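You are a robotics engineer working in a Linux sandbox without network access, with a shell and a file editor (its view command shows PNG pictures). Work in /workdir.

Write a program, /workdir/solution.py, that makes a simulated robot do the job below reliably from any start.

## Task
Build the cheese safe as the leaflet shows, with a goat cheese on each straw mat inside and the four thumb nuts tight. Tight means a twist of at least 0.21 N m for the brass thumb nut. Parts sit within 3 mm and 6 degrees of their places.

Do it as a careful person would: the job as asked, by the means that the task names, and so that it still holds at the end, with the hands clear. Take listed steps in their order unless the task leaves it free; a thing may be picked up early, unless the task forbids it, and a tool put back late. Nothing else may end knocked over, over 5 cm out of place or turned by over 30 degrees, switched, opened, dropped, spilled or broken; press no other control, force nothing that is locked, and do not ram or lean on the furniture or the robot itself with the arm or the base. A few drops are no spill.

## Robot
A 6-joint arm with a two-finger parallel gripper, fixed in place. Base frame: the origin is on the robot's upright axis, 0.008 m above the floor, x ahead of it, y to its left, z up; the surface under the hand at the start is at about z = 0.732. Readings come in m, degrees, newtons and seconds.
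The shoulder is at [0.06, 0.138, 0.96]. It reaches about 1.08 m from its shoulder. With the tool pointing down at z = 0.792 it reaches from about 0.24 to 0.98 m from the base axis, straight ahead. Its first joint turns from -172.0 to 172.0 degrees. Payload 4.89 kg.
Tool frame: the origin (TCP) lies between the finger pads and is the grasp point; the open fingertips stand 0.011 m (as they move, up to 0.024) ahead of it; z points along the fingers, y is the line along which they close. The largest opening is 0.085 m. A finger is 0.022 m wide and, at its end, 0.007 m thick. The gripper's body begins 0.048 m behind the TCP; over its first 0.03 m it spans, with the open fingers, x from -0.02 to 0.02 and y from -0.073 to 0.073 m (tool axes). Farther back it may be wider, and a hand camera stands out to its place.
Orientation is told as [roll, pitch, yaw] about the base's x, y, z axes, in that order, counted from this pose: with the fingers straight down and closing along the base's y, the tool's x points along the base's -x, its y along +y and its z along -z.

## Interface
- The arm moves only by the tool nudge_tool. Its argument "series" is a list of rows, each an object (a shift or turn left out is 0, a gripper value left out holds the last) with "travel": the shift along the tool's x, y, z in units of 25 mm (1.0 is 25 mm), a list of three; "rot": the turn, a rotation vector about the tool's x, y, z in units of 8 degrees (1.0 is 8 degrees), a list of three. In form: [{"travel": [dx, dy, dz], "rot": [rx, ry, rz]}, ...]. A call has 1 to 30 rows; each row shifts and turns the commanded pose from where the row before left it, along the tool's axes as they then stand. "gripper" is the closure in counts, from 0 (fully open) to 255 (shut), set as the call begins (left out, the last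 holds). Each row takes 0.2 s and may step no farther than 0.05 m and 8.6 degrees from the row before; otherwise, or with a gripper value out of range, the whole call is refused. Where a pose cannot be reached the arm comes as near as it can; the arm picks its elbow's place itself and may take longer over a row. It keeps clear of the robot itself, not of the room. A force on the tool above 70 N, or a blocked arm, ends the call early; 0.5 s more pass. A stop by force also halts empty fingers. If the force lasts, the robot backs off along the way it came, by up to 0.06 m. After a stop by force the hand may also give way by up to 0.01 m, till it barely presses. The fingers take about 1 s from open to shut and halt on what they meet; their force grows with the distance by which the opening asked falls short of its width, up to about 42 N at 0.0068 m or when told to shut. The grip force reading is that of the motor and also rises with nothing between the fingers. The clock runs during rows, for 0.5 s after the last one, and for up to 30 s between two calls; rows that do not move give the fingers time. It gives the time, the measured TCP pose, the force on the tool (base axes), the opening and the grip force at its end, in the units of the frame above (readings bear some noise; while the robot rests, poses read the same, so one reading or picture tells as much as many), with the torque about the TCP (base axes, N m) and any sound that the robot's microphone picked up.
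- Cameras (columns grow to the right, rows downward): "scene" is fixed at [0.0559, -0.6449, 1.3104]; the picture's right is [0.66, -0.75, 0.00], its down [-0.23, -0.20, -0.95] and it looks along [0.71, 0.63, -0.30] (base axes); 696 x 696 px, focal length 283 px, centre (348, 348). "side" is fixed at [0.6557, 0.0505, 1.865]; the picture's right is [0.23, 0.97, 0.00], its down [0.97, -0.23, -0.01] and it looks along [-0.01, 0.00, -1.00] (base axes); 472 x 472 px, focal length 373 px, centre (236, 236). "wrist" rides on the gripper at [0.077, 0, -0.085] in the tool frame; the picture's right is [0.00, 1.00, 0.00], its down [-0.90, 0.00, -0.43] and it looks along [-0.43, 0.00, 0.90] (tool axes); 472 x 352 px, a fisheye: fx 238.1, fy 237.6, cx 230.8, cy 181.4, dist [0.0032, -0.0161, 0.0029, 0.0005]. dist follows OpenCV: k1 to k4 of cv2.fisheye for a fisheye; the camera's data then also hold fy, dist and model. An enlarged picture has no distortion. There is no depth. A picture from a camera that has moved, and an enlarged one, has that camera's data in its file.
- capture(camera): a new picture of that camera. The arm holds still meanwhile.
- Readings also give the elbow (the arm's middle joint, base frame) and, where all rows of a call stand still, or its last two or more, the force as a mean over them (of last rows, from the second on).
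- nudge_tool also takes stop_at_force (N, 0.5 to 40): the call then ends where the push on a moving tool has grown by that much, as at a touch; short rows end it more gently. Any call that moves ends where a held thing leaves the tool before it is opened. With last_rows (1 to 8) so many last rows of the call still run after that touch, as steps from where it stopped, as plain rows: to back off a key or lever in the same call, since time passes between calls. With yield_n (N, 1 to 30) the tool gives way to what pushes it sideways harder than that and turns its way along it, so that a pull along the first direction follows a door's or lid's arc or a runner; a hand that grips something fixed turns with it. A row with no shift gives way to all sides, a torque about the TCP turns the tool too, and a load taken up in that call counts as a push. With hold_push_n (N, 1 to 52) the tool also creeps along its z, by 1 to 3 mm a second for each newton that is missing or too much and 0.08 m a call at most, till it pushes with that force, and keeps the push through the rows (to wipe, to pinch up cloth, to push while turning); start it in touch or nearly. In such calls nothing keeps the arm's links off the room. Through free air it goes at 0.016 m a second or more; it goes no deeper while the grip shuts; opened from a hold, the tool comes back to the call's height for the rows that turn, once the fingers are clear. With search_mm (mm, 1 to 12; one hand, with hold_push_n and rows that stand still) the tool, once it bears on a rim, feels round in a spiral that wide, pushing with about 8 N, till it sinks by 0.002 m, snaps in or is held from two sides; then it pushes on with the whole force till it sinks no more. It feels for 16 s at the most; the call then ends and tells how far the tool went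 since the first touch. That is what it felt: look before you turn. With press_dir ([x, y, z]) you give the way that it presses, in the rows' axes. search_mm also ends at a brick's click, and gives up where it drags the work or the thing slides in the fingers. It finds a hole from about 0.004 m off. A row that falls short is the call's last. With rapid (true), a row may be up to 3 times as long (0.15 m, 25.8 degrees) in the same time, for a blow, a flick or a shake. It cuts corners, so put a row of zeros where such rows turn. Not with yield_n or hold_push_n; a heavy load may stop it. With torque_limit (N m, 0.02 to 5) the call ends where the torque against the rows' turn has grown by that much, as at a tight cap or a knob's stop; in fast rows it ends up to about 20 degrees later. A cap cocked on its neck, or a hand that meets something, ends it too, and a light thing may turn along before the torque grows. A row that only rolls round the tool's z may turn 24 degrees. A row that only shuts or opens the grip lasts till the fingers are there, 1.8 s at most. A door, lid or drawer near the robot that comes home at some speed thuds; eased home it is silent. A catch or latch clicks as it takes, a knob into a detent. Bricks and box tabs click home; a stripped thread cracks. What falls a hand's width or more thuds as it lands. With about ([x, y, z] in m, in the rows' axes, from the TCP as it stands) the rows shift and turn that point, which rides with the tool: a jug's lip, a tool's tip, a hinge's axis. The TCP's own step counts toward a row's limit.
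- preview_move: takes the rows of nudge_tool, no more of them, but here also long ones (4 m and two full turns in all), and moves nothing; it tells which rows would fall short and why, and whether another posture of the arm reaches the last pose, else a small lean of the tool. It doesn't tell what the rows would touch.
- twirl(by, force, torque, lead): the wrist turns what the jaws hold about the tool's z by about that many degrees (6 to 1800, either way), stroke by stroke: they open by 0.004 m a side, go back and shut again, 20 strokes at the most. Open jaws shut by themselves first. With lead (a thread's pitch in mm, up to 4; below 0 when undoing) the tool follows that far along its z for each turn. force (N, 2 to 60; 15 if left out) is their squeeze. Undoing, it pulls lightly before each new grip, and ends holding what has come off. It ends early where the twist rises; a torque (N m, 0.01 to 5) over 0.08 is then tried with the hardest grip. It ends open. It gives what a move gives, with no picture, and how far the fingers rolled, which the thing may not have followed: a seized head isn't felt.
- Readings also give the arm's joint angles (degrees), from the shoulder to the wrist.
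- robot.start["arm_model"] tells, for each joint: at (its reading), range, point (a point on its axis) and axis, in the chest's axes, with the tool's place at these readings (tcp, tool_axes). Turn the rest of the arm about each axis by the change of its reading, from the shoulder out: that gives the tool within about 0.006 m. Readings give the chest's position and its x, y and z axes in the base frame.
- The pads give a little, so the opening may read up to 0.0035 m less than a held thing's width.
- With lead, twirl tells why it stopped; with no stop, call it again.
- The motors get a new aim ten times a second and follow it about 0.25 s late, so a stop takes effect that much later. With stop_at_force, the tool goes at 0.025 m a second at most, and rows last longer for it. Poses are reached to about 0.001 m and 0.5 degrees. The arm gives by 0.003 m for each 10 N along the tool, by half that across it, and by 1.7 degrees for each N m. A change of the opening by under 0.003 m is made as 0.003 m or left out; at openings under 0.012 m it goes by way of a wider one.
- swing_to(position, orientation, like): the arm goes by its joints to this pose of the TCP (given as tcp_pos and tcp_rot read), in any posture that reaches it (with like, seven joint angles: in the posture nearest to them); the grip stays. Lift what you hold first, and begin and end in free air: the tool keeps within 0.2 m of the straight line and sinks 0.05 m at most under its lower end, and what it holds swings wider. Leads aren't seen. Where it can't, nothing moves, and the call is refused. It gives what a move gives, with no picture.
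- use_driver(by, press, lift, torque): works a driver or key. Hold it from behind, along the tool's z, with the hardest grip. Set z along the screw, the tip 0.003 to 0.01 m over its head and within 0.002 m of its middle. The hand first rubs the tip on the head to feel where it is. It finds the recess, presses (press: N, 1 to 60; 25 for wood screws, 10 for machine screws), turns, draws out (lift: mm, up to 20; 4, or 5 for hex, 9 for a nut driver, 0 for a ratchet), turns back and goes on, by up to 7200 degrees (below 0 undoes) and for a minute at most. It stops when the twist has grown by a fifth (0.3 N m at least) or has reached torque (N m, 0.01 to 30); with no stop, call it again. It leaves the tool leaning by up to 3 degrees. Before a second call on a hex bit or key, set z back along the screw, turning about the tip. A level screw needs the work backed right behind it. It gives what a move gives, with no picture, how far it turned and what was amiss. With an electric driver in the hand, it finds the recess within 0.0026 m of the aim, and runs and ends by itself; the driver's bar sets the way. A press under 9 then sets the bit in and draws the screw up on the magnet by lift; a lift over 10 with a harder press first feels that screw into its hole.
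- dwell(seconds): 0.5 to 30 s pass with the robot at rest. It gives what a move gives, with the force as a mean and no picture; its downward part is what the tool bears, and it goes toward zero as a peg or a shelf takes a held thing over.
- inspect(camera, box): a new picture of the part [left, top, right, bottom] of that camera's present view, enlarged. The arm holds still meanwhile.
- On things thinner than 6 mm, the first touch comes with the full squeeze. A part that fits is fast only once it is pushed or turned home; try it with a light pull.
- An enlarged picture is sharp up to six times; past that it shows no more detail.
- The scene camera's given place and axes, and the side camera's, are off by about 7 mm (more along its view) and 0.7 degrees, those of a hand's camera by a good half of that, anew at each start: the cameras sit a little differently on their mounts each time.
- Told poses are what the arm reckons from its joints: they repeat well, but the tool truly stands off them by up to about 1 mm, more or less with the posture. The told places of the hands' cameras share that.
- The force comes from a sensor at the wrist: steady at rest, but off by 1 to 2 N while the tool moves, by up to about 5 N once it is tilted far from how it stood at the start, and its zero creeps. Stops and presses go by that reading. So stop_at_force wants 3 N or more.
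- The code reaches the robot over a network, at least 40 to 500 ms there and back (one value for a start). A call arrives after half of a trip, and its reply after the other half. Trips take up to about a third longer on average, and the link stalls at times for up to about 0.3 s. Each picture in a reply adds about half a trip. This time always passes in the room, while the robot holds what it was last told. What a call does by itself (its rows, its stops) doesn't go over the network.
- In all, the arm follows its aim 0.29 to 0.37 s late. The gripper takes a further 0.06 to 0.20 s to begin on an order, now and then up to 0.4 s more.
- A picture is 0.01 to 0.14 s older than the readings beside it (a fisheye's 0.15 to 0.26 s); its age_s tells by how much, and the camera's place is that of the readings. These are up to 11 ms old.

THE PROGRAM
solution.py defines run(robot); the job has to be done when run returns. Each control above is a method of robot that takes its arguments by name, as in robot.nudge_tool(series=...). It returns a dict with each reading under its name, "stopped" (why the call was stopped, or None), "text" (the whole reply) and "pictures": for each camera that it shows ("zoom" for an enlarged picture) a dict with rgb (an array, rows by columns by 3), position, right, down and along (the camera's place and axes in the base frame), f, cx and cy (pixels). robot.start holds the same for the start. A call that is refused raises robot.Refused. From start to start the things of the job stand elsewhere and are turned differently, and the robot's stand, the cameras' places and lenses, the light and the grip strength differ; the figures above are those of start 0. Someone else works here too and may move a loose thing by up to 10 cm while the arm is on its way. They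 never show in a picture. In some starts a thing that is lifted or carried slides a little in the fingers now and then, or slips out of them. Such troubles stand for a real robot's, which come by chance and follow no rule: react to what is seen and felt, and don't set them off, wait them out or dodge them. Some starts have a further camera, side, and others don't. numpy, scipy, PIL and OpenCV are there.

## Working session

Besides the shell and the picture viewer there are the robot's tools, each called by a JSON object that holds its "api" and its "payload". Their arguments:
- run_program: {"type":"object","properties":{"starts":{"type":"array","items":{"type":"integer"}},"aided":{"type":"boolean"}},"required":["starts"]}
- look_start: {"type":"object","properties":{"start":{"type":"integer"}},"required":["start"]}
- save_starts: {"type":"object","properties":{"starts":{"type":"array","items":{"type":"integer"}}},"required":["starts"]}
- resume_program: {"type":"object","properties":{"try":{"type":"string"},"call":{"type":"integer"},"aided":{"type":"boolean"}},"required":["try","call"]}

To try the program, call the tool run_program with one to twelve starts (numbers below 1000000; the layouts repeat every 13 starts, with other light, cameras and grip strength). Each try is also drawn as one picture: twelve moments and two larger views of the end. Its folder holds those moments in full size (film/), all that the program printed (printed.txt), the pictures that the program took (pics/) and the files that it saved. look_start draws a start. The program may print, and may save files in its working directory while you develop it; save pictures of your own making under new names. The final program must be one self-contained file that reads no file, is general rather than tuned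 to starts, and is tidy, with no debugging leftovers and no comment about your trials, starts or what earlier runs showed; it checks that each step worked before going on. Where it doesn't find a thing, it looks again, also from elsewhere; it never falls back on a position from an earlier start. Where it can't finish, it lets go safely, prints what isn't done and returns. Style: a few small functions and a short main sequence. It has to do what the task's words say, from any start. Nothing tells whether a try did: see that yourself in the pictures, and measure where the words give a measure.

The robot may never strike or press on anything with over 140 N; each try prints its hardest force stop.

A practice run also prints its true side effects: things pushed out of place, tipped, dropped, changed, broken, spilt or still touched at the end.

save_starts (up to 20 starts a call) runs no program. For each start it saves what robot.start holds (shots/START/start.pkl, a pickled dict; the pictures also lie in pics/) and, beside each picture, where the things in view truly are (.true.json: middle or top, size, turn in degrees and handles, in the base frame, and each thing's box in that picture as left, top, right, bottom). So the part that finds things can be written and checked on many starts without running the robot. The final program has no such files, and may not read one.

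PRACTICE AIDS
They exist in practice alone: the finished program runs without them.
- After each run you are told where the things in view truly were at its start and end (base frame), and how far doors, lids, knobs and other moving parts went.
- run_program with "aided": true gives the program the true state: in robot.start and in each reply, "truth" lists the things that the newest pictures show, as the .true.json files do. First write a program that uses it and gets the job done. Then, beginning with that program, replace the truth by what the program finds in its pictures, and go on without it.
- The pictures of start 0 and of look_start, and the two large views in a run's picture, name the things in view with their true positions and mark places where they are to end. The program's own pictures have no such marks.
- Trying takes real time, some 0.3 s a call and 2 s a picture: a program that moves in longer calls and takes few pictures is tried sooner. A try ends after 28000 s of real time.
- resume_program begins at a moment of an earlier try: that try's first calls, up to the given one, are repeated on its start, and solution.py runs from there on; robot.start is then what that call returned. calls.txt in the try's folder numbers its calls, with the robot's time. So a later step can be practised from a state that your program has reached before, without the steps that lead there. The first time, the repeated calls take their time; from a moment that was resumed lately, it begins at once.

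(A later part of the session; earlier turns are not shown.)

```bash
cd /workdir && cat src/a_arm.py src/b_shapes.py
```

```text
"""Builds the cheese safe: cheeses, posts, short panels, long panels, roof, thumb nuts.

Everything is measured in enlarged pictures of the wrist camera, by fitting the parts' outlines
to their edges. Poses are 4 x 4 frames in metres. A part's frame lies in the middle of its top
face. Shapes are given in kit millimetres, whose true length is measured on the base.
"""
from dataclasses import dataclass
from functools import lru_cache, partial
from itertools import product
from typing import Callable

import cv2
import numpy as np
from scipy import ndimage
from scipy.spatial import ConvexHull
from scipy.spatial.transform import Rotation


class Trouble(Exception):
    """A step did not work."""


class Dropped(Trouble):
    """What the hand held has left it."""


class OutOfReach(Trouble):
    """A part lies so that the fingers cannot get round it."""


class DeadEnd(Trouble):
    """Trying again would not help."""


# ---------------------------------------------------------------- frames

UP = np.array([0.0, 0.0, 1.0])
FINGERS_DOWN = np.diag([-1.0, 1.0, -1.0, 1.0])
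norm, inv = np.linalg.norm, np.linalg.inv


def frame(x=0.0, y=0.0, z=0.0, roll=0.0, pitch=0.0, yaw=0.0):
    pose = np.eye(4)
    pose[:3, :3] = Rotation.from_euler("xyz", [roll, pitch, yaw], degrees=True).as_matrix()
    pose[:3, 3] = x, y, z
    return pose


def twist(shift, rotvec):
    pose = np.eye(4)
    pose[:3, :3] = cv2.Rodrigues(np.array(rotvec, float))[0]
    pose[:3, 3] = shift
    return pose


def apply(pose, points):
    return np.asarray(points) @ pose[:3, :3].T + pose[:3, 3]


def unit(v):
    return v / (norm(v, axis=-1, keepdims=True) + 1e-12)


def raised(pose, height):
    return frame(z=height) @ pose


def yaw_of(pose):
    return np.degrees(np.arctan2(pose[1, 0], pose[0, 0]))


def turn_between(a, b):
    """The rotation vector from pose a to pose b, in a's axes and in degrees."""
    return Rotation.from_matrix(a[:3, :3].T @ b[:3, :3]).as_rotvec(degrees=True)


def gap(a, b):
    return norm(a[:3, 3] - b[:3, 3])


def level_gap(a, b):
    return norm(a[:2, 3] - b[:2, 3])


def lean_of(pose):
    return np.degrees(np.arccos(min(1.0, abs(pose[2, 2]))))


# ---------------------------------------------------------------- the arm

SHOULDER = np.array([0.06, 0.0, 0.96])
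HAND_LENGTH, WRIST_LINK, WRIST_SIDE = 0.2423, 0.1, 0.1327
MAX_STRETCH, MAX_ROLL = 0.808, 165.0
MAX_OPENING = 0.085


def wrist_axes(position, axis):
    """The tool's axes with the last joint at zero, and the places of the three wrist joints."""
    wrist = position - HAND_LENGTH * axis
    x, y, _ = wrist - SHOULDER
    pan = np.arctan2(y, x) - np.arcsin(min(1.0, WRIST_SIDE / np.hypot(x, y)))
    side = np.array([-np.sin(pan), np.cos(pan), 0.0])
    link = unit(np.cross(axis, side))
    joints = np.cumsum([wrist, -WRIST_LINK * link, -WRIST_SIDE * side], axis=0)
    return np.c_[-link, np.cross(link, axis), axis], joints


def posture(pose):
    """The arm's stretch (m) and the angle of its last joint (degrees) at a tool pose."""
    axes, joints = wrist_axes(pose[:3, 3], pose[:3, 2])
    x, y, _ = pose[:3, 0] @ axes
    return norm(joints[2] - SHOULDER), np.degrees(np.arctan2(y, x))


def tool_pose(position, axis=-UP, roll=0.0):
    pose = frame(*position)
    pose[:3, :3] = wrist_axes(pose[:3, 3], axis)[0]
    return pose @ frame(yaw=roll)


def reachable(pose):
    stretch, roll = posture(pose)
    joints = wrist_axes(pose[:3, 3], pose[:3, 2])[1]
    sideways = abs(unit(joints[1] - joints[2]) @ pose[:3, 2])
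    return 0.2 < stretch <= MAX_STRETCH and abs(roll) <= MAX_ROLL and sideways < 0.93


def within_reach(pose, pivot=None):
    """The pose, leant about a pivot as far as the arm needs in order to reach it."""
    pivot = pose[:3, 3] if pivot is None else pivot
    lean = twist(pivot, 0.01 * unit(np.cross(pivot - SHOULDER, UP))) @ frame(*-pivot)
    for _ in range(90):
        if posture(pose)[0] <= MAX_STRETCH + 0.003:
            break
        pose = lean @ pose
    return pose


def way_between(a, b, count):
    """Poses on a straight line along which the last joint turns evenly, clear of its ends."""
    rolls = np.linspace(posture(a)[1], posture(b)[1], count + 1)
    way = [within_reach(tool_pose(mix[:3, 3], unit(mix[:3, 2]), roll))
           for mix, roll in zip(np.linspace(a, b, count + 1), rolls)]
    return [a] + way[1:-1] + [b]


def rows_between(a, b, step):
    """The rows from pose to pose. They sink slowly, so that nothing can be struck hard."""
    roll = abs(posture(b)[1] - posture(a)[1])
    count = int(max(gap(a, b) / step, (a[2, 3] - b[2, 3]) / 0.018, roll / 12)) + 1
    while True:
        way = way_between(a, b, count)
        rows = [{"travel": ((inv(p) @ q)[:3, 3] / 0.025).tolist(),
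                 "rot": (turn_between(p, q) / 8).tolist()} for p, q in zip(way, way[1:])]
        if max(norm(row["rot"]) for row in rows) <= 1.05 or count > 200:
            return rows
        count += 1 + count // 8


def backed(tool, distance):
    """The tool drawn off along its pads, as nearly upward as may be."""
    way = unit(UP - tool[2, 1] * tool[:3, 1] - 0.2 * tool[:3, 2])
    return frame(*distance * way) @ tool


def fingertip(opening):
    """How far the fingertips stand ahead of the TCP."""
    return np.sqrt(0.0572 ** 2 - (opening / 2 - 0.006) ** 2) - 0.033


@lru_cache
def hand_balls(opening):
    """Balls (centre, radius) that fill the fingers, knuckles, palm, body, cable box and camera."""
    tip, pad = 1000 * fingertip(opening), 500 * opening
    blocks = (((-7.5, -2.5, 2.5, 7.5), (pad + 3.5,), tip - np.arange(3.5, 40, 5), 3.7),
              ((-7, 7), (pad + 12,), (tip - 45,), 13), ((-7, 7), (33 + pad / 1.4,), (-72, -55), 14),
              ((-9, 9), (56 + pad / 6,), (-70 - pad / 1.8,), 7),
              ((0,), (0, 22), (-68, -90), 22), ((0,), (0,), (-120, -150, -180), 42),
              ((-45,), (8,), (-93, -112), 16), ((58, 83), (0,), (-100,), 22))
    return np.array([(x, side * y, z, radius) for *grid, radius in blocks
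                     for x, y, z in product(*grid) for side in (1, -1)]) / 1000


def arm_balls(tool, opening):
    """The centres and radii of balls that fill the hand and the wrist at a pose."""
    hand, joints = hand_balls(opening), wrist_axes(tool[:3, 3], tool[:3, 2])[1]
    return np.r_[apply(tool, hand[:, :3]), joints], np.r_[hand[:, 3], [0.065] * 3]


class Arm:
    """Moves the tool and keeps the newest readings."""

    def __init__(self, robot):
        self.robot = robot
        self.note(robot.start)

    def note(self, reply):
        self.pose = frame(*reply["tcp_pos"], *reply["tcp_rot"]) @ FINGERS_DOWN
        self.force, self.opening = np.array(reply["force"]), reply["grip_width"]
        self.stopped = reply.get("stopped") or ""
        if "left the tool" in self.stopped:
            raise Dropped("a part slipped out of the fingers")
        return reply

    def call(self, control, **arguments):
        try:
            return control(**arguments)
        except self.robot.Refused as refusal:
            raise Trouble(f"the robot refused a call ({refusal})") from refusal

    def nudge(self, rows, **options):
        """Runs some rows. Tells whether they ran to their end."""
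        reply = self.note(self.call(self.robot.nudge_tool, series=rows, **options))
        return not (reply["stopped"] or "out of reach" in reply["text"])

    def twirl(self, torque):
        """Screws the held nut on by up to five turns. Tells why it stopped, if it did."""
        self.note(self.call(self.robot.twirl, by=1800, force=15, torque=torque, lead=1.0))
        return self.stopped

    def picture(self, box):
        return self.call(self.robot.inspect, camera="wrist", box=box)["pictures"]["zoom"]

    def move(self, *poses, step=0.04, **options):
        """Goes through the poses and comes to rest. Tells whether nothing stopped it."""
        way = (self.pose,) + poses
        rows = [row for a, b in zip(way, way[1:]) for row in rows_between(a, b, step) + [{}]]
        rows.append({})
        return all(self.nudge(rows[k:k + 30], **options) for k in range(0, len(rows), 30))

    def travel(self, goal, height):
        """Goes toward a pose, as far as the arm can, by way of the free air above a height."""
        ends = [within_reach(raised(p, max(0.0, height - p[2, 3]))) for p in (self.pose, goal)]
        if not self.move(*ends, goal) and self.stopped:
            raise Trouble("the arm was stopped on its way")

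    def edge_toward(self, goal, tip):
        """A damped step that brings a point of the tool's frame toward its place at the goal.

        The joints stick and slip, so the tool's lean is left as it is."""
        here, there = apply(self.pose, tip), apply(goal, tip)
        yaw = self.pose[2, :3] @ turn_between(self.pose, goal)
        aim = here + (there - here) * [0.7, 0.7, 1.0]
        self.move(frame(*aim, yaw=0.7 * yaw) @ frame(*-here) @ self.pose, step=0.003)

    def lower(self, depth, step, force):
        """Feels its way straight down. Tells whether it got there without a touch."""
        before = self.force[2]
        free = self.move(raised(self.pose, -depth), step=step, stop_at_force=force)
        return free and self.force[2] - before < force

    def pressing(self, force):
        """The options of a move that bears straight down all along."""
        return {"hold_push_n": force, "press_dir": (-UP @ self.pose[:3, :3]).tolist()}

    def jaws(self, opening):
        counts = int(np.clip(round(255 * (1 - opening / MAX_OPENING)), 0, 255))
        self.nudge([{}], gripper=counts)


# ---------------------------------------------------------------- the parts' shapes
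# An outline is an array of edge points with their tangents, as seen from a point `eye`.
# The tangents keep the part on their left.

CORNERS = np.array([[1, 1], [-1, 1], [-1, -1], [1, -1]])
RODS = CORNERS * [85.0, 65.0]
SLAB, ROD_TOP, MAT_X, MAT_RADIUS = 18.0, 129.5, 38.0, 30.9
POST_HEIGHT, PANEL_HEIGHT, BAR, RACK_FLOOR, ROOF_THICKNESS = 110.0, 109.0, 15.0, 8.0, 10.0
ROOF_TOP = POST_HEIGHT + ROOF_THICKNESS
POST_SECTION = np.array([[-13, -13], [13, -13], [13, -3.65], [7, -3.65], [7, 3.65], [13, 3.65],
                         [13, 13], [3.65, 13], [3.65, 7], [-3.65, 7], [-3.65, 13], [-13, 13]])
CHEESE_RINGS = (0, 21.0), (-2.5, 23.4), (-16, 25.15), (-29.5, 23.4), (-32, 21.0)


def circle(centre, radius, count=32):
    """A disc's edge or, with a radius below zero, a hole's."""
    angle = np.linspace(0, 2 * np.pi, count, endpoint=False)
    out = np.c_[np.cos(angle), np.sin(angle), np.zeros(count)]
    return np.c_[centre + radius * out, np.cross(UP, out)]


def line(a, b, count=8):
    along = np.subtract(b, a)
    shares = np.arange(1, count + 1)[:, None] / (count + 1)
    return np.hstack([a + shares * along, 0 * shares + unit(along)])


def sides(corners):
    return zip(corners, np.roll(corners, -1, axis=0))


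def rounded(edges, radius, eye):
    """The silhouette of round bars that run along the edges."""
    out = unit(np.cross(edges[:, 3:], eye - edges[:, :3]))
    return np.c_[edges[:, :3] + radius * out, edges[:, 3:]]


def facing(edges, eye):
    """How squarely the wall under each level edge faces the eye, from -1 to 1."""
    return (unit(eye - edges[:, :3]) * np.cross(edges[:, 3:], UP)).sum(1)


def prism(corners, top, foot, eye):
    """The end of an upright prism that faces the eye, and the outer walls that do."""
    edges, grazing = [], 0.08 * norm(eye - foot * UP)
    count = int(top - foot) // (12 if norm(eye[:2]) < 2 * abs(eye[2]) else 6)
    for a, b in sides(corners):
        out = unit(np.array([b[1] - a[1], a[0] - b[0]]))
        outer = ((corners - a) @ out < 0.01).all()
        shown = outer and (eye[:2] - a) @ out > grazing
        for z, rise in ((top, eye[2] - top), (foot, foot - eye[2])):
            if shown or rise > 2 * grazing:
                edges.append(line([*a, z], [*b, z], int(1.7 * np.sqrt(norm(b - a)))))
        if shown:
            edges += [line([*c, top], [*c, foot], count) for c in (a, b)]
    return np.vstack(edges or [line(top * UP, foot * UP)])


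def bore(radius, foot, eye):
    """The mouth of a hole along z, if the eye looks into one."""
    return [circle(z * UP, -radius, 20) for z, way in ((0, 1), (foot, -1))
            if way * unit(eye - z * UP)[2] > 0.5]


def drum(radius, top, foot, eye):
    """The rims and flanks of a drum. Seen end on, only the near rim counts."""
    oblique = norm(eye[:2]) > 0.5 * norm(eye)
    edges = [rounded(line(a * UP, b * UP, int(top - foot) // 2), radius, eye)
             for a, b in ((top, foot), (foot, top)) if oblique]
    for z, shown in ((top, eye[2] > top), (foot, eye[2] < foot)):
        rim = circle(z * UP, radius, int(3.3 * radius))
        edges.append(rim[shown | oblique & (facing(rim, eye) > 0)])
    return np.vstack(edges)


def slab_outline(eye):
    rim = np.vstack([line([*a, -2], [*b, -2], 40) for a, b in sides(CORNERS * [106, 86])])
    return rounded(rim[facing(rim, eye) < -0.01], 2.0, eye)


def slab_and_mats(eye):
    mats = [circle([x, 0, 0], -MAT_RADIUS, 48) for x in (-MAT_X, MAT_X)]
    return np.vstack([slab_outline(eye)] + mats)


def base_outline(eye):
    rods = [rounded(line([*rod, a], [*rod, b]), 2.85, eye)
            for rod in RODS for a, b in ((20, 120), (120, 20))]
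    return np.vstack([slab_and_mats(eye)] + rods)


def rod_outline(eye):
    """The bevelled tip of a rod, from above."""
    rim = circle([0, 0, -1], 3.0, 36)
    return np.vstack([circle([0, 0, 0], 2.0, 36), rim[facing(rim, eye) < 0.03]])


def cheese_outline(eye):
    rings = np.vstack([circle([0, 0, z], radius, 64)[:, :3] for z, radius in CHEESE_RINGS])
    ahead = unit(-eye)
    right = unit(np.cross(ahead, np.eye(3)[np.argmin(abs(ahead))]))
    rays = (rings - eye) @ np.c_[right, np.cross(right, ahead), ahead]
    hull = ConvexHull(rays[:, :2] / rays[:, 2:])
    loop = np.r_[hull.vertices, hull.vertices[0]]
    run = np.r_[0, np.cumsum(norm(np.diff(hull.points[loop], axis=0), axis=1))]
    share, index = np.modf(np.interp(np.arange(64) / 64 * run[-1], run, np.arange(len(run))))
    starts, ends = rings[loop[index.astype(int)]], rings[loop[index.astype(int) + 1]]
    return np.c_[starts + share[:, None] * (ends - starts), unit(ends - starts)]


def post_outline(eye):
    return np.vstack([prism(POST_SECTION, 0, -POST_HEIGHT, eye), *bore(3.62, -POST_HEIGHT, eye)])


def panel_outline(length, eye):
    """The frame and, where the eye looks well onto its face, the window in it."""
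    edges = [prism(CORNERS * [length / 2, 3.0], 0, -PANEL_HEIGHT, eye)]
    middle, face = -PANEL_HEIGHT / 2 * UP, np.array([0, np.sign(eye[1]), 0])
    if unit(eye - middle) @ face > 0.4:
        halves = [[face[1] * (length / 2 - BAR), 0, 0], [0, 0, PANEL_HEIGHT / 2 - BAR]]
        for a, b in sides(middle + CORNERS @ halves):
            hidden = (eye - a) @ (2 * middle - a - b) < 0
            edges.append(line(a + 3 * hidden * face, b + 3 * hidden * face, 12))
    return np.vstack(edges)


def held_panel_outline(length, eye):
    """A panel edge on: its silhouette, and the ends and the joints of its top bar.
    With neither end wall in view its swing cannot be told, and next to nothing counts."""
    if eye[2] < 40:
        return panel_outline(length, eye)
    end, foot = np.copysign(length / 2, eye[0]), -PANEL_HEIGHT
    edges = [line([end, -3, foot], [end, 3, foot])]
    for side in (1, -1) if abs(eye[0]) > length / 2 + 4 else ():
        x, y, z = side * length / 2, side * 3.0, foot * (side * eye[1] > 3)
        edges += [line([x, y, z], [-x, y, z], 21), line([x, -y, 0], [x, y, 0], 4),
                  line([x - side * BAR, -y, 0], [x - side * BAR, y, 0], 4)]
        if z == 0:
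            edges.append(line([end, y, 0], [end, y, foot], 9))
    return np.vstack(edges)


def roof_outline(eye):
    return np.vstack([prism(CORNERS * [104, 84], 0, -ROOF_THICKNESS, eye)]
                     + [circle([*rod, 0], -3.9, 12) for rod in RODS])


def nut_outline(eye):
    """The head, the boss where it shows beside it, and the bore where the eye looks into it."""
    boss = drum(8.5, -12, -17, eye)
    rays = eye - boss[:, :3]
    beside_head = boss[:, :2] + rays[:, :2] * (-12 - boss[:, 2:3]) / (rays[:, 2:] + 1e-9)
    return np.vstack([drum(12.85, 0, -12, eye), boss[norm(beside_head, axis=1) > 12.85],
                      *bore(3.3, -17, eye)])


def slate_outline(eye):
    return prism(CORNERS * [80, 39], 0, -7, eye)


def rim_outline(_eye):
    """A stretch of the table's edge."""
    return line([0, -150, 0], [0, 150, 0], 60)


@dataclass(frozen=True)
class Kind:
    name: str
    outline: Callable
    size: tuple
    symmetry: int               # it looks the same after so many degrees about its z
    flip: tuple = ()            # z and yaw of the frame from which it is gripped upside down
    pinches: tuple = ()         # where to grip it, best first: how far toward the camera, and z
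    width: float = 0.0          # between the pads
    entry: float = 0.0          # how high above its place it meets its rod or grooves
    floor: float = 0.0          # how high above the table it is laid out
    tint: tuple = (-1, 3, -1)   # a mix of red, green and blue in which it outshines the table


ROUND = 30
BASE = Kind("base", slab_and_mats, (216, 176, SLAB), 180, tint=(0, 0, 1))
ROD = Kind("rod", rod_outline, (6, 6, ROD_TOP), ROUND)
HANDLE = Kind("roof handle", None, (80, 14, 30), 180)
SLOT = Kind("slot of the panel stand", None, (130, 40, 26), 180)
LEAFLET = Kind("room for the leaflet", None, (200, 560, 300), 180)
SLATE = Kind("cheese slate", slate_outline, (168, 86, 7), 180, tint=(-2, 0, 1))
CHEESE = Kind("cheese", cheese_outline, (50.3, 50.3, 32), ROUND, (-32, 0), ((0, -12),), 50.3)
POST = Kind("post", post_outline, (26, 26, POST_HEIGHT), 360, (-POST_HEIGHT, 90),
            ((0, -20), (0, -6), (0, -37), (0, -55)), 26, ROD_TOP)
PANELS = SHORT_PANEL, LONG_PANEL = [
    Kind(name, partial(panel_outline, 2 * half), (2 * half, 6, PANEL_HEIGHT), 180,
         (-PANEL_HEIGHT, 0), ((half - 52, -19),), 6, POST_HEIGHT, RACK_FLOOR)
    for name, half in (("short panel", 57.25), ("long panel", 77.25))]
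ROOF = Kind("roof", roof_outline, (208, 168, ROOF_THICKNESS), 180, (), ((0, 18),), 13.5,
            ROD_TOP - POST_HEIGHT)
NUT = Kind("thumb nut", nut_outline, (25.7, 25.7, 17), ROUND, (-12, 0), ((0, 0), (0, -6)), 25.4,
           ROD_TOP - ROOF_TOP)


@dataclass(eq=False)
class Part:
    kind: Kind
    pose: np.ndarray
    astray: bool = False    # it does not stand the way that parts are laid out

    def corners(self, mm):
        box = np.array(list(product((-0.5, 0.5), (-0.5, 0.5), (0, -1))))
        return apply(self.pose, box * self.kind.size * mm)

    def middle(self, mm):
        return self.corners(mm).mean(0)

    def foot(self, mm):
        return self.corners(mm)[1::2].mean(0)

    def top(self, mm):
        return self.corners(mm)[:, 2].max()


def either_end(kind, mm):
    """A part's own frame and, if it may lie upside down, the frame of its other end."""
    if not kind.flip:
        return [np.eye(4)]
    return [np.eye(4), frame(z=kind.flip[0] * mm, roll=180, yaw=kind.flip[1])]


def ranger(parts, mm):
    """A function that tells how far each of some points is from each part's box or drum."""
    halves = np.reshape([part.kind.size for part in parts], (-1, 1, 3)) * mm / 2
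    middles = np.reshape([part.middle(mm) for part in parts], (-1, 1, 3))
    axes = np.reshape([part.pose[:3, :3] for part in parts], (-1, 3, 3))
    drums = [part.kind.symmetry == ROUND for part in parts]

    def ranges(points):
        local = abs((points - middles) @ axes)
        local[drums, :, :2] = norm(local[drums, :, :2], axis=2, keepdims=True) * [1, 0]
        return norm(np.maximum(local - halves, 0), axis=2)

    return ranges


@dataclass
class Seat:
    """Where a part belongs on the base (x, y, z, yaw), and the corners that it is set by."""
    kind: Kind
    place: tuple
    corners: tuple


POST_SEATS = [Seat(POST, (*RODS[k], POST_HEIGHT, 180 + 90 * k), (k - 2, k)) for k in range(4)]
ROOF_SEAT = Seat(ROOF, (0, 0, ROOF_TOP), (0, 1, 2, 3))
SEATS = ([Seat(CHEESE, (side * MAT_X, 0, CHEESE.size[2] + 1), (0, 2)) for side in (1, -1)]
         + POST_SEATS
         + [Seat(kind, (*(RODS[k] + RODS[k - 1]) / 2, PANEL_HEIGHT, 90 + 90 * k), (k - 1, k))
            for kind, k in ((SHORT_PANEL, 0), (SHORT_PANEL, 2), (LONG_PANEL, 1), (LONG_PANEL, 3))]
         + [ROOF_SEAT]
         + [Seat(NUT, (*RODS[k], ROOF_TOP + NUT.size[2]), (k,)) for k in range(4)])
```

```bash
cd /workdir && cat src/c_camera.py src/d_spot.py
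```

```text
# ---------------------------------------------------------------- the camera

class View:
    """One enlarged picture, with the hand as it stood."""

    def __init__(self, picture, mount, tool, opening):
        self.rgb = picture["rgb"].astype(np.float32)
        self.focal = picture["f"]
        self.centre = np.array([picture["cx"], picture["cy"]]) - 0.5
        self.told = camera_frame(picture)
        self.pose = self.told @ mount
        self.tool, self.opening = tool, opening
        self.clear = np.pad(np.ones(np.array(self.rgb.shape[:2]) - 8, np.uint8), 4)

    def project(self, points):
        local = (points - self.pose[:3, 3]) @ self.pose[:3, :3]
        return self.focal * local[..., :2] / np.maximum(local[..., 2:], 1e-3) + self.centre

    def cover(self, corners):
        """Leaves out what a box hides."""
        hull = cv2.convexHull(self.project(corners).clip(-2e4, 2e4).astype(np.int32))
        cv2.polylines(cv2.fillConvexPoly(self.clear, hull, 0), [hull], True, 0, 16)

    def shows(self, points):
        """Which points lie in the picture and not behind the hand."""
        pixels = self.project(points).clip(0, np.array(self.clear.shape[::-1]) - 1).astype(int)
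        seen = self.clear[pixels[..., 1], pixels[..., 0]] > 0
        eye, local = apply(inv(self.tool), self.pose[:3, 3]), apply(inv(self.tool), points)
        tip, pad = fingertip(self.opening) + 0.001, self.opening / 2 + 0.001
        for x, inner, outer, end in ((0.011, pad, pad + 0.012, tip), (0.0, pad, pad + 0.012, tip),
                                     (-0.011, pad - 0.002, pad + 0.012, tip),
                                     (0.018, pad, 0.075, tip - 0.036), (0.03, 0.0, 0.075, -0.046)):
            share = (eye[0] - x) / np.maximum(eye[0] - local[..., 0], 1e-6)
            _, y, z = np.moveaxis(eye + share[..., None] * (local - eye), -1, 0)
            seen &= ~((share < 1) & (abs(y) >= inner) & (abs(y) < outer) & (z < end))
        return seen

    def sample(self, pixels):
        return cv2.remap(self.rgb, pixels.astype(np.float32), None, cv2.INTER_LINEAR,
                         borderMode=cv2.BORDER_REPLICATE)

    def edges_near(self, points, tangents, reach):
        """Seeks an edge across each tangent: gives its pixel, its normal and its strength."""
        pixels = self.project(points)
        along = unit(self.project(points + 1e-4 * tangents) - pixels)
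        normal = np.c_[-along[:, 1], along[:, 0]]
        steps = np.arange(-reach - 1, reach + 1.01, 0.5)
        lanes = pixels[:, None] + steps[:, None] * normal[:, None]
        profile = np.mean([self.sample(lanes + k * along[:, None]) for k in (-1.5, 0, 1.5)], 0)
        slope = 2 * norm(ndimage.gaussian_filter1d(profile, 1.6, 1, 1, mode="nearest"), axis=2)
        before, at, after = slope[:, :-2], slope[:, 1:-1], slope[:, 2:]
        peaks = at * ((at >= before) & (at > after))
        best = np.argmax(np.sqrt(peaks) * np.exp(-0.5 * (steps[1:-1] / reach) ** 2), axis=1)
        pick = np.arange(len(best)), best
        fine = 0.25 * (before - after)[pick] / np.minimum((before - 2 * at + after)[pick], -1e-6)
        offset = steps[best + 1] + np.clip(fine, -0.25, 0.25)
        return pixels + offset[:, None] * normal, normal, peaks[pick]


def camera_frame(picture):
    pose = frame(*picture["position"])
    axes = np.c_[picture["right"], picture["down"], picture["along"]]
    pose[:3, :3] = Rotation.from_matrix(axes).as_matrix()
    return pose


class Camera:
    """The wrist camera, with the error of its mount and the length of a kit millimetre."""

    def __init__(self, arm):
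        self.arm = arm
        self.lens = arm.robot.start["pictures"]["wrist"]
        self.on_tool = inv(arm.pose) @ camera_frame(self.lens)
        self.mount = np.eye(4)
        self.mm = 0.001

    def snap(self, point, radius):
        """An enlarged picture of a ball of space."""
        x, y, z = apply(inv(self.arm.pose @ self.on_tool @ self.mount), point)
        lens = self.lens
        middle = lens["f"] * np.arctan2(np.hypot(x, y), z) * unit(np.array([x, y]))
        size = np.array(lens["rgb"].shape[1::-1])
        middle = np.clip(middle + [lens["cx"], lens["cy"]], 0, size)
        half = max(35.0, lens["f"] * np.arctan(radius / norm([x, y, z])))
        box = np.clip([middle - half, middle + half], 0, size).astype(int).ravel().tolist()
        return View(self.arm.picture(box), self.mount, self.arm.pose, self.arm.opening)

    def stance(self, point, distance, roll=0.0, ahead=5.0, aside=0.0, axis=-UP):
        """A tool pose that shows a point so many degrees ahead of and beside the tool's axis."""
        ray = unit(np.array([-np.tan(np.radians(ahead)), np.tan(np.radians(aside)), 1.0]))
        back = self.on_tool[:3, 3] + distance * ray
        return within_reach(tool_pose(point, axis, roll) @ frame(*-back), np.asarray(point))

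    def fit(self, views, outline, pose, spread, reach=4.0, axes=None):
        """Fits an outline to the views. Gives its pose and the share of it that lies on edges.

        spread tells how far off the pose may be along (mm) and about (degrees) the given axes,
        or its own. Seven more values free the kit's size (percent) and the camera's mount.
        reach (mm) is how far from the outline edges are sought at first.
        """
        units = np.r_[[1e-3] * 3, [np.pi / 180] * 3, 0.01, [1e-3] * 3, [np.pi / 180] * 3]
        scale = np.diag(units)[:, :len(spread)] * spread
        values = np.zeros(len(spread))
        axes = pose if axes is None else axes
        local = inv(axes) @ pose

        def state(v):
            x = scale @ v
            return (axes @ twist(x[:3], x[3:6]) @ local, self.mm * (1 + x[6]),
                    self.mount @ twist(x[7:10], x[10:]))

        for share in (1.0, 0.7, 0.5, 0.3, 0.15, 0.0, 0.0):
            states = [state(values + d) for d in np.r_[1e-3 * np.eye(len(values)), [0 * values]]]
            found = [edge_errors(view, outline, states, share * reach / 1000) for view in views]
            errors, slopes, strength, widths = (np.concatenate(part) for part in zip(*found))
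            change = np.zeros(len(values))
            for _ in range(6):
                left = errors + slopes @ change
                weight = np.clip(strength / 12 - 0.2, 0, 1) / (widths ** 2 / 9 + left ** 2)
                weighted = slopes.T * weight
                change = -np.linalg.solve(weighted @ slopes + np.eye(len(values)),
                                          weighted @ errors + values)
            values += change
        pose, self.mm, self.mount = state(values)
        on_edge = (abs(left) < 0.6 * widths) & (strength > 3.5)
        return pose, on_edge.sum() / max(len(on_edge), 20 * len(views))

    def best_fit(self, views, outline, guesses, *options, enough=0.82):
        """Fits from one guess after another until the fit is good. Gives the best."""
        best = None, -1.0
        for guess in guesses:
            best = max(best, self.fit(views, outline, guess, *options), key=lambda fit: fit[1])
            if best[1] > enough:
                break
        return best

    def likeness(self, views, outline, pose):
        """How well an outline suits all views but the worst, if each may be a little off."""
        spread = 1, 1, 1, 0.1, 0.1, 0.1
        qualities = [self.fit([view], outline, pose, spread, 1)[1] for view in views]
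        return np.mean(sorted(qualities)[1:])


def edge_errors(view, outline, states, reach):
    """How many pixels the outline is off the edges in the last state, and how that changes
    toward each other state; also the edges' strengths and the width that was searched."""
    pose, mm, mount = states[-1]
    view.pose = view.told @ mount
    edges = outline(apply(inv(pose), view.pose[:3, 3]) / mm)
    points = apply(pose, edges[:, :3] * mm)
    width = max(2.0, max(reach, 0.0005) * view.focal / gap(view.pose, pose))
    found, normal, strength = view.edges_near(points, edges[:, 3:] @ pose[:3, :3].T, width)
    errors = []
    for pose, mm, mount in states:
        view.pose = view.told @ mount
        errors.append(((view.project(apply(pose, edges[:, :3] * mm)) - found) * normal).sum(1))
    seen = view.shows(points)
    errors = np.array(errors)[:, seen]
    slopes = (errors[:-1] - errors[-1]).T * 1e3
    return errors[-1], slopes, strength[seen], np.full(seen.sum(), width)


# ---------------------------------------------------------------- finding things in a picture

def slopes_from_above(view, points, tint):
    """Which way a view grows lighter in a tint, at each point of a level grid."""
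    shade = view.sample(view.project(points)) @ np.float32(tint)
    slope = np.dstack([ndimage.gaussian_filter(shade, 1.0, order) for order in ((0, 1), (1, 0))])
    return slope / (norm(slope, axis=2, keepdims=True) + 4) * view.shows(points)[..., None]


def stamp(edges, yaw):
    """The slopes that an outline (in pixels) makes when it is turned by so many degrees."""
    turn = frame(yaw=yaw)
    half = int(norm(edges[:, :2], axis=1).max()) + 2
    columns, rows, _ = np.rint(apply(turn, edges[:, :3]) + half).astype(int).T
    image = np.zeros((2 * half + 1, 2 * half + 1, 2), np.float32)
    np.add.at(image, (rows, columns), apply(turn, np.cross(UP, edges[:, 3:]))[:, :2] / len(edges))
    return image


def weakest_side(slopes, edges, pose):
    """How well the slopes agree with the worst of the four sides of an outline, up to 1."""
    columns, rows, _ = apply(pose, edges[:, :3]).T
    found = [ndimage.map_coordinates(slopes[..., k], [rows, columns], order=1) for k in (0, 1)]
    agreement = (pose[:2, :3] @ np.cross(UP, edges[:, 3:]).T * found).sum(0)
    weights = np.maximum(0, np.c_[edges[:, 3:5], -edges[:, 3:5]])
    return (agreement @ weights / weights.sum(0)).min()


def likenesses(view, kind, centre, radius, mm):
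    """Level poses round a centre at which a view looks like the top of a kind of part."""
    pixel = 5.0 if kind is SLATE else 1.0 + kind.size[1] // 50
    edges = kind.outline(1e3 * UP) / ([pixel] * 3 + [1] * 3)
    steps = np.arange(-radius, radius, pixel * mm)
    points = centre + np.dstack(np.meshgrid(steps, steps, [0.0]))
    slopes = slopes_from_above(view, points + np.median(edges[:, 2]) * pixel * mm * UP, kind.tint)
    yaws = np.arange(0, kind.symmetry, 260 * pixel / kind.size[0]) if kind.symmetry > 30 else [0]
    score, best = np.zeros((2, len(steps), len(steps)), np.float32)
    for yaw in yaws:
        fits = sum(cv2.filter2D(slopes[..., k], -1, stamp(edges, yaw)[..., k],
                                borderType=cv2.BORDER_CONSTANT) for k in (0, 1))
        best[fits > score] = yaw
        score = np.maximum(score, fits)
    for row, column in np.argwhere((score == ndimage.maximum_filter(score, 21)) & (score > 0.45)):
        yaw = best[row, column]
        likeness = weakest_side(slopes, edges, frame(column, row, yaw=yaw))
        if likeness > 0.45:
            yield frame(*points[row, column], yaw=yaw), likeness


# ---------------------------------------------------------------- finding a part that has fallen

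FACE_DOWN = Rotation.create_group("O")


def grain(view, blur):
    """The way that edges run near each pixel, as a complex number of twice their angle."""
    down, right = (ndimage.gaussian_filter(view.rgb, (1, 1, 0), order)
                   for order in ((1, 0, 0), (0, 1, 0)))
    ways = ((down - 1j * right) ** 2).sum(2)
    ways = ndimage.gaussian_filter(ways / (abs(ways) + 40), blur)
    return ways / (abs(ways) + 0.4 / (1 + blur / 2)) * view.clear


def brassiness(view, size):
    """How much yellower than its surroundings a spot of so many pixels is, at each pixel."""
    yellow, blue = view.rgb[..., :2].min(2), view.rgb[..., 2]
    share = (yellow - blue) / (yellow + blue + 40)
    spots = ndimage.gaussian_filter(share, size / 5) - ndimage.gaussian_filter(share, size)
    return np.maximum(spots, 0) * view.clear


def look_up(image, pixels):
    pixels = np.rint(pixels).clip(0, np.array(image.shape[::-1]) - 1).astype(int)
    return image[pixels[..., 1], pixels[..., 0]]


def agreement(view, ways, outline, poses, mm):
    """How well an outline follows a view's grain in each of many poses that are turned alike."""
    edges = outline(apply(inv(poses[0]), view.pose[:3, 3]) / mm)
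    edges = edges[np.linspace(0, len(edges) - 1, 36).astype(int)] * mm
    starts, ends = (view.project(points @ poses[:, :3, :3].swapaxes(1, 2) + poses[:, None, :3, 3])
                    for points in (edges[:, :3], edges[:, :3] + edges[:, 3:]))
    return (look_up(ways, starts) * (unit(ends - starts) @ [1, -1j]) ** 2).real.mean(1)


def resting_poses(kind, centre, mm, chance, count=300):
    """Random poses, all turned alike, in which a part might rest round a point of the table."""
    turn = Rotation.random(random_state=chance)
    if chance.random() < 0.5:
        turn = Rotation.from_euler("z", chance.uniform(0, 7)) * FACE_DOWN[chance.integers(24)]
    pose, size = twist(centre, turn.as_rotvec()), np.array(kind.size) * mm
    if pose[2, 2] < 0 and not kind.flip:
        pose = pose @ frame(roll=180)
    pose = raised(pose @ frame(z=size[2] / 2), abs(pose[2, :3]) @ size / 2.2)
    poses = np.tile(pose, (count, 1, 1))
    poses[1:, :2, 3] += chance.normal(0, 0.09, (count - 1, 2))
    poses[:, 2, 3] += chance.choice([0, 0, SLAB, SLAB + ROOF_TOP], count) * mm
    poses[:, 2, 3] += chance.exponential(size.max() / 8, count)
    return poses


def jostled(kind, pose, reach, mm, chance, count=60):
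    """The pose, and random ones in which the part's edges lie about so far from there."""
    size = np.array(kind.size) * mm
    levers = np.sqrt(size @ size - size ** 2) / 2.5
    shifts, turns = chance.normal(0, reach, (2, count, 3)) * np.linspace([0], [1], count)
    steps = np.tile(np.eye(4), (count, 1, 1))
    steps[:, :3, 3], steps[:, :3, :3] = shifts, Rotation.from_rotvec(turns / levers).as_matrix()
    return pose @ frame(z=-size[2] / 2) @ steps @ frame(z=size[2] / 2)


def fallen_parts(views, kind, centre, known, mm):
    """The likeliest places of a part that lies anyhow round a centre and is not a known one.

    Many random poses climb toward the views' edges, which are blurred less and less."""
    chance, ranges = np.random.default_rng(0), ranger(known, mm)
    pixel = norm(views[0].pose[:3, 3] - centre) / views[0].focal
    for view, part in product(views, known):
        if part.kind is NUT:
            view.cover(part.corners(mm))
    brass = [brassiness(view, kind.size[0] * mm / pixel) for view in views if kind is NUT]

    def best_of(poses):
        scores = np.mean([agreement(view, ways, kind.outline, poses, mm)
                          for view, ways in zip(views, grains)], axis=0)
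        middles = poses[:, :3, 3] - kind.size[2] * mm / 2 * poses[:, :3, 2]
        scores += sum(look_up(spots, view.project(middles)) for view, spots in zip(views, brass))
        scores[(ranges(middles) < 0.003).any(0)] = 0
        return scores.max(), poses[scores.argmax()]

    batches = (resting_poses(kind, centre, mm, chance) for _ in range(1500))
    for keep, share in zip(np.geomspace(300, 20, 20), np.geomspace(1.0, 0.12, 20)):
        reach = share * 0.0006 * np.sqrt(max(kind.size))
        grains = [grain(view, reach / pixel) for view in views]
        best = sorted(map(best_of, batches), key=lambda found: -found[0])[:int(keep)]
        batches = [jostled(kind, pose, 1.3 * reach, mm, chance) for _, pose in best]
    parts = []
    for part in (Part(kind, pose, astray=True) for score, pose in best if score > 0.3):
        if all(norm(part.middle(mm) - other.middle(mm)) > 0.02 for other in parts):
            parts.append(part)
    LOG('  fallen', kind.name, ['%.2f' % score for score, _ in best[::4]], [_f(p.pose) for p in parts[:3]])
    return parts[:3]
```

```bash
cd /workdir && cat src/e_bench.py
```

```text
# ---------------------------------------------------------------- what stands where

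WORK_AREA = np.array([0.65, 0.15, 0.755])
SURVEY = (0.1, -0.3), (-0.15, -0.3), (-0.15, 0.0), (0.1, 0.0), (0.1, 0.3), (-0.15, 0.3)
ALL_ROUND = ((0, 0, 0, 0), (90, 18, 0, 0), (90, -18, 0, 0), (0, 0, 0.2, 0.5), (0, 0, 0.65, 0),
             (0, 0, 0.2, -0.5), (-90, -18, 0, 0), (-90, 18, 0, 0))

# How far off a pose may be before a fit, as Camera.fit takes it.
UNCALIBRATED = 8, 8, 15, 0.1, 0.1, 3, 5, 4, 4, 4, 0.5, 0.5, 0.5
SHIFTED = 4, 4, 0.01, 0.001, 0.001, 0.3
SLID = 4, 4, 0.01, 0.001, 0.001, 4
LEVEL = 4, 4, 1, 0.1, 0.1, 4
ANYHOW = 4, 4, 4, 4, 4, 4
IN_HAND = 0.15, 0.7, 3, 0.7, 4, 1
PICKED_UP = 1.5, 0.7, 3, 0.7, 4, 1


def same_spot(a, b, mm):
    return a.kind is b.kind and norm((a.middle(mm) - b.middle(mm))[:2]) < 0.02


def toppled_from(point, part, mm):
    """The pose of a part whose ends look alike, with its top upward or else away from a point."""
    away = unit((part.middle(mm) - point) * [1, 1, 0]) + 2 * UP
    return max((part.pose @ end for end in either_end(part.kind, mm)),
               key=lambda pose: pose[:3, 2] @ away)


def level_motion(before, after):
    """The level shift and turn that take the places of some poses to those of others."""
    a, b = (np.array([complex(*pose[:2, 3]) for pose in poses]) for poses in (before, after))
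    yaw = np.angle(np.vdot(a - a.mean(), b - b.mean()), deg=True)
    return frame(b.mean().real, b.mean().imag, yaw=yaw) @ frame(-a.mean().real, -a.mean().imag)


class Bench:
    """Looks at the table and keeps track of the base and of the loose and the fitted parts."""

    def __init__(self, arm):
        self.arm, self.camera = arm, Camera(arm)
        self.base = frame(*WORK_AREA)
        self.rim = None         # a frame on the table's near edge, with x toward the parts
        self.laid_out = []      # the parts as they were seen before they were taken
        self.loose = []         # the parts that lie about now
        self.gone = []          # the parts that were no longer seen where they had stood
        self.done = []          # the seats that are filled
        self.unchecked = []     # those of them that a falling part may have upset
        self.held = None        # a Part, with its pose in the tool's frame
        self.failed_grips = []  # tool poses that did not get hold of a part
        self.awkward = []       # a part for each try to take one that came to nothing

    @property
    def mm(self):
        return self.camera.mm

    def on_base(self, x, y, z, yaw=0.0):
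        return self.base @ frame(*np.array([x, y, z]) * self.mm, yaw=yaw)

    def table(self):
        return self.on_base(0, 0, -SLAB)[2, 3]

    def table_ranges(self, points):
        """How far some points are from the table."""
        beyond = 0.0 if self.rim is None else -apply(inv(self.rim), points)[:, 0]
        return np.hypot(np.maximum(beyond, 0), np.maximum(points[:, 2] - self.table(), 0))

    def radius(self, kind):
        """How much of the room a close picture of a part should take in."""
        return 0.6 * max(kind.size[:2] if kind is ROD else kind.size) * self.mm + 0.015

    def on_the_work(self, part):
        """Whether a loose part lies on the base or leans over it."""
        points = np.r_[part.corners(self.mm), [part.middle(self.mm)]]
        over = abs(apply(inv(self.base), points))[:, :2] < np.array(BASE.size[:2]) * self.mm / 2
        return part.astray and over.all(1).any()

    def fitted(self):
        return [Part(seat.kind, self.on_base(*seat.place)) for seat in self.done]

    def obstacles(self):
        parts, slot_top = self.loose + self.fitted(), SLOT.size[2] - RACK_FLOOR - PANEL_HEIGHT
        return (parts + [Part(BASE, self.base)]
                + [Part(ROD, self.on_base(*rod, ROD_TOP)) for rod in RODS]
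                + [Part(HANDLE, raised(part.pose, HANDLE.size[2] * self.mm))
                   for part in self.fitted() if part.kind is ROOF]
                + [Part(SLOT, raised(part.pose, slot_top * self.mm))
                   for part in self.laid_out if part.kind in PANELS])

    def ranges(self, but=None):
        return ranger([thing for thing in self.obstacles() if thing is not but], self.mm)

    def tries(self, part):
        return sum(same_spot(part, other, self.mm) for other in self.awkward)

    def free_height(self, poses=(FINGERS_DOWN,)):
        """The height from which the hand and its load pass over everything, turned as in poses."""
        load, hang = self.held.corners(self.mm) if self.held else np.zeros((1, 3)), 0.0
        for pose in poses:
            centres, radii = arm_balls(pose, self.arm.opening)
            hang = max(hang, *(radii + pose[2, 3] - centres[:, 2]),
                       *(0.1 * norm(load[:, :2], axis=1) - load @ pose[2, :3]))
        return max(thing.top(self.mm) for thing in self.obstacles()) + 0.028 + hang

    def head_for(self, goal):
        self.arm.travel(goal, self.free_height(way_between(self.arm.pose, goal, 12)))

    def go_to(self, goal):
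        self.head_for(goal)
        if gap(self.arm.pose, goal) > 0.02:
            raise Trouble("the arm fell short of its goal")

    def headroom(self, point):
        """How near the camera may come to a point from above. The leaflet is behind the parts."""
        behind = min(0.3, 1.4 * (point[0] - self.base[0, 3] - 0.08))
        return max(self.free_height(), self.table() + behind) - self.camera.on_tool[2, 3] - point[2]

    def hover(self, point, distance, axis=-UP):
        """Makes the camera look down on a point, as nearly along an axis as the arm allows."""
        distance = max(distance, self.headroom(point)) / -axis[2]
        now = np.clip(posture(self.arm.pose)[1], -150, 150)
        stances = {roll: self.camera.stance(point, distance, roll, ahead=0, axis=axis)
                   for roll in (now, 0, -90, 90, -150, 150)}
        self.head_for(stances[min(stances, key=lambda roll: (
            norm(stances[roll][:3, 2] - axis) + abs(roll - now) / 5000))])

    def views_round(self, point, distance, radius):
        """Pictures of a ball of space from above and from the three sides away from the base."""
        distance, views = max(distance, self.headroom(point) + 0.03), []
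        inward = unit((self.base[:3, 3] + [0.02, 0, 0] - point) * [1, 1, 0])
        for lean_in, lean_left in ((0.1, 0.4), (0.4, 0.0), (0.1, -0.4), (-0.05, 0.0)):
            axis = unit(lean_in * inward + lean_left * np.cross(UP, inward) - UP)
            self.hover(point, distance, axis)
            views.append(self.camera.snap(point, radius))
        return views

    def spot(self, view, kind, centre, radius):
        """The parts of a kind that a view shows with their tops at about the centre's height."""
        for guess, likeness in likenesses(view, kind, centre, radius, self.mm):
            pose, quality = self.camera.fit([view], kind.outline, guess, LEVEL)
            LOG('   spot', kind.name, _f(pose), '%.2f %.2f' % (likeness, quality))
            if likeness > 0.6 if kind is SLATE else quality > max(0.66, 0.48 / likeness):
                yield Part(kind, pose)

    def scan(self, point, radius, kinds):
        """Takes a picture and brings the list of the upright parts round a point up to date."""
        view = self.camera.snap(point, radius)
        others = self.fitted() + [part for part in self.loose if part.astray]
        for kind in kinds:
            top = self.table() + (kind.floor + kind.size[2]) * self.mm
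            found = [part for part in self.spot(view, kind, np.r_[point[:2], top], 1.2 * radius)
                     if not any(same_spot(part, other, self.mm) for other in others)]
            unseen = [part for part in self.loose if part.astray
                      or not any(same_spot(part, other, self.mm) for other in found)]
            self.gone += [part for part in unseen if part.kind is kind and not part.astray
                          and norm(part.pose[:2, 3] - point[:2]) <= 0.2 * radius]
            self.loose = found + [part for part in unseen if part not in self.gone]
            self.laid_out = [Part(kind, part.pose) for part in found] + [
                home for home in self.laid_out
                if not any(same_spot(home, part, self.mm) for part in found)]

    def survey(self, kinds):
        for ahead, left in SURVEY:
            point = self.base[:3, 3] + [ahead, left, 0.0]
            self.head_for(self.camera.stance(point, 0.42, ahead=10))
            self.scan(point, 0.22, kinds)

    def examine(self, part):
        """Measures a part that lies anyhow, from all round. Tells whether it is really there."""
        kind, middle = part.kind, part.middle(self.mm)
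        views = self.views_round(middle, 0.2 + self.radius(kind), self.radius(kind))
        for view, thing in product(views, self.obstacles()):
            if thing.top(self.mm) > part.top(self.mm) + 0.04:
                view.cover(thing.corners(self.mm))
        guesses = [raised(part.pose, rise * self.mm) @ frame(yaw=yaw)
                   for rise in (0, SLAB / 2, SLAB)
                   for yaw in range(0, 360, 90 if kind is POST else 360)]
        guesses += [
            frame(*middle, pitch=tilt, yaw=yaw) @ frame(z=kind.size[2] * self.mm / 2)
            for tilt in (0, 20, 45, 90, 180) for yaw in range(0, 360 if tilt % 180 else 1, 30)
            if kind.symmetry == ROUND]
        pose, _ = self.camera.best_fit(views, kind.outline, guesses, ANYHOW, enough=1.0)
        poses = [self.camera.fit(views, kind.outline, pose @ end, ANYHOW, 2)[0]
                 for end in either_end(kind, self.mm)[:1 if kind is POST else 2]]
        qualities = [self.camera.likeness(views, kind.outline, pose) for pose in poses]
        part.pose = poses[np.argmax(qualities)]
        LOG(' examine', kind.name, _f(part.pose), '%.2f' % max(qualities), TRUE(kind, part.pose))
        return max(qualities) > 0.74

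    def search(self, kind, point):
        """Looks round a point for a part of a kind that lies anyhow, and lists it as loose."""
        centre, known = np.r_[point[:2], self.table()], self.loose + self.fitted()
        views = self.views_round(centre + 0.04 * UP, 0.42, 0.2)
        for rank, part in enumerate(fallen_parts(views, kind, centre, known, self.mm)):
            part.pose, quality = self.camera.fit(views, kind.outline, part.pose, ANYHOW)
            if kind is POST:
                part.pose = toppled_from(centre, part, self.mm)
            LOG('  candidate', _f(part.pose), '%.2f' % quality)
            self.loose.append(part)
            if (quality > (0.58 if rank else 0.4) and self.examine(part)
                    and (ranger(known, self.mm)(part.middle(self.mm)) > 0.002).all()):
                return
            self.loose.remove(part)

    def wider_looks(self, kind):
        """Looks ever more widely for parts of a kind, one look at a time."""
        yield self.survey([kind])
        points = [part.pose[:2, 3] for part in reversed(self.gone) if part.kind is kind][:3]
        points += [self.base[:2, 3] + [ahead, spread * left]
                   for spread in (1, 1.8) for ahead, left in SURVEY if left or spread == 1]
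        for point in points:
            yield self.search(kind, point)

    def find(self, kind):
        """A loose part of a kind, freshly seen."""
        looks = self.wider_looks(kind)
        for _ in range(22):
            known = [part for part in self.loose if part.kind is kind]
            if not known:
                next(looks, None)
            elif part := self.see_again(min(known, key=lambda part: (
                    self.tries(part), not part.astray, norm(part.pose[:3, 3])))):
                return part
        raise DeadEnd(f"no loose {kind.name} is to be seen")

    def see_again(self, part):
        """The part, if it is still where it was last seen."""
        kind, point = part.kind, part.pose[:3, 3]
        if not part.astray:
            self.hover(point, 0.215 + 0.6 * kind.size[0] * self.mm)
            self.scan(point, 0.12 + 0.3 * kind.size[0] * self.mm, {kind, POST})
            return next((seen for seen in self.loose if same_spot(seen, part, self.mm)), None)
        if self.examine(part):
            return part
        self.loose.remove(part)
        return self.search(kind, point)

    def find_base(self):
        """Finds roughly where the bare base is."""
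        for ahead, left in ((0.0, 0.0),) + SURVEY:
            point = self.base[:3, 3] + [ahead, left, 0.0]
            self.head_for(self.camera.stance(point, 0.5, ahead=12))
            view = self.camera.snap(point, 0.4)
            guesses = [guess for size in (0.9, 0.95, 1.0, 1.05, 1.1)
                       for guess in likenesses(view, BASE, point, 0.45, size * self.mm)]
            pose, likeness = max(guesses, key=lambda guess: guess[1], default=(None, 0.0))
            if likeness > 0.6:
                return pose
        raise DeadEnd("the base is not to be seen")

    def measure_base(self):
        """Views the base from all round, for its pose, the kit's size and the camera's mount."""
        for _ in range(3):
            self.base = base = self.find_base()
            middle, views = base[:3, 3], []
            out = unit((middle - SHOULDER) * [1, 1, 0])
            for roll, aside, lean_out, lean_left in ALL_ROUND:
                axis = unit(lean_out * out + lean_left * np.cross(UP, out) - UP)
                self.head_for(self.camera.stance(middle, 0.29 / -axis[2], roll, 8, aside, axis))
                views.append(self.camera.snap(middle + 0.03 * UP, 0.14))
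            for reach in (16, 4):
                base, quality = self.camera.fit(views, base_outline, base, UNCALIBRATED, reach)
            LOG('base', _f(base), quality, self.camera.mm, _f(self.camera.mount))
            if quality > 0.84:
                self.base = base
                return
            self.camera.mount, self.camera.mm = np.eye(4), 0.001
        raise DeadEnd("the base could not be measured")

    def find_rim(self):
        """Finds the table's near edge: the first long line that lies level with the table."""
        point, views = self.on_base(0, 0, -SLAB)[:3, 3] + [-0.38, 0.2, 0.0], []
        for lean in (0.45, 0.1):
            self.hover(point, 0.35, unit(np.array([-lean, 0.0, -1.0])))
            views.append(self.camera.snap(point, 0.2))
        guesses = [frame(x) @ frame(*point, yaw=yaw) for x in np.arange(0.18, -0.18, -0.015)
                   for yaw in range(-20, 21, 5)]
        pose, quality = self.camera.best_fit(views, rim_outline, guesses, SLID, 12)
        LOG(' rim', _f(pose), quality)
        if quality < 0.5:
            raise Trouble("the table's edge is not to be seen")
        self.rim = pose

    def sight(self, kind, guess):
        """Measures a part that should be at a pose, from straight above."""
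        radius = 0.6 * kind.size[0] * self.mm + 0.015
        self.hover(guess[:3, 3], 0.1 + 1.5 * radius)
        reach = min(2.5, kind.size[0] / 6)
        shifts = sorted(product(0.0015 * reach * np.arange(-2, 3), repeat=2), key=norm)
        pose, quality = self.camera.best_fit(
            [self.camera.snap(guess[:3, 3], radius)], kind.outline,
            [guess @ frame(*shift) for shift in shifts], ANYHOW if kind is ROOF else LEVEL, reach)
        LOG(' sight', kind.name, _f(inv(guess) @ pose), '%.2f' % quality, TRUE(kind, pose))
        return pose, quality

    def track_base(self, corners):
        """Brings the base's pose up to date by the tips of some of its rods."""
        for enough in (0.62, 0.58, 0.54):
            tips = [self.on_base(*RODS[k], ROD_TOP) for k in corners]
            seen, qualities = zip(*[self.sight(ROD, tip) for tip in tips])
            if min(qualities) > enough:
                self.base = level_motion(tips, seen) @ self.base
                LOG(' track', _f(self.base))
                return
            self.seek_base()
        raise DeadEnd("the rods are not to be seen")

    def seek_base(self):
        """Finds the base anew, by its slab or its roof, in case it has been moved."""
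        kind, top = (ROOF, ROOF_TOP) if ROOF_SEAT in self.done else (BASE, 0)
        centre, before = self.on_base(0, 0, -SLAB)[:3, 3], self.on_base(0, 0, top)
        views, guesses = self.views_round(before[:3, 3], 0.42, 0.22), [before]
        for part in fallen_parts(views, kind, centre, [], self.mm):
            moved = inv(before) @ part.pose
            guesses.append(before @ frame(*moved[:2, 3], yaw=(yaw_of(moved) + 90) % 180 - 90))
        pose, quality = self.camera.best_fit(views, kind.outline, guesses, SLID, 6)
        LOG(' seek base', _f(pose), quality)
        if quality > 0.65:
            self.base = pose @ frame(z=-top * self.mm)

    def sight_held(self):
        """Measures the held part, which may have slid along the pads or swung between them."""
        kind, tool, corners = self.held.kind, self.arm.pose, self.held.corners(self.mm)
        ends = corners[[np.argmax(corners @ [1, side, side]) for side in (1, -1)]]
        views = [self.camera.snap(point, 0.045)
                 for point in apply(tool, 0.7 * ends + 0.3 * corners.mean(0))]
        plumb = tool @ frame(pitch=np.degrees(np.arctan2(-tool[2, 0], -tool[2, 2])))
        slips = sorted(product((0, -5, 5), (0, 4, -4, 9, 14, 20), (0, -4, 4, -9, 9, -16, 16)),
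                       key=lambda slip: abs(np.array(slip)) @ [5, 1, 1])
        expected = inv(plumb) @ tool @ self.held.pose
        guesses = [plumb @ frame(x / 1000, 0, z / 1000, pitch=pitch) @ expected
                   for x, z, pitch in slips]
        spread = PICKED_UP if self.held.astray else IN_HAND
        outline, enough = kind.outline, 0.82
        if kind in PANELS:
            outline, enough = partial(held_panel_outline, kind.size[0]), 0.88
        pose, quality = self.camera.best_fit(views, outline, guesses, spread, 3, plumb,
                                             enough=enough)
        LOG(' in hand', _f(inv(tool) @ pose @ inv(self.held.pose)), '%.2f' % quality)
        return inv(tool) @ pose, quality

    def measure_held(self):
        """Looks at the held part until its pose in the hand is sure. Tells whether it was seen."""
        for _ in range(4):
            before, (pose, quality) = self.held.corners(self.mm), self.sight_held()
            if quality < 0.6:
                return False
            self.held.pose = pose
            if abs(self.held.corners(self.mm) - before).max() < 0.006:
                break
        return True
```

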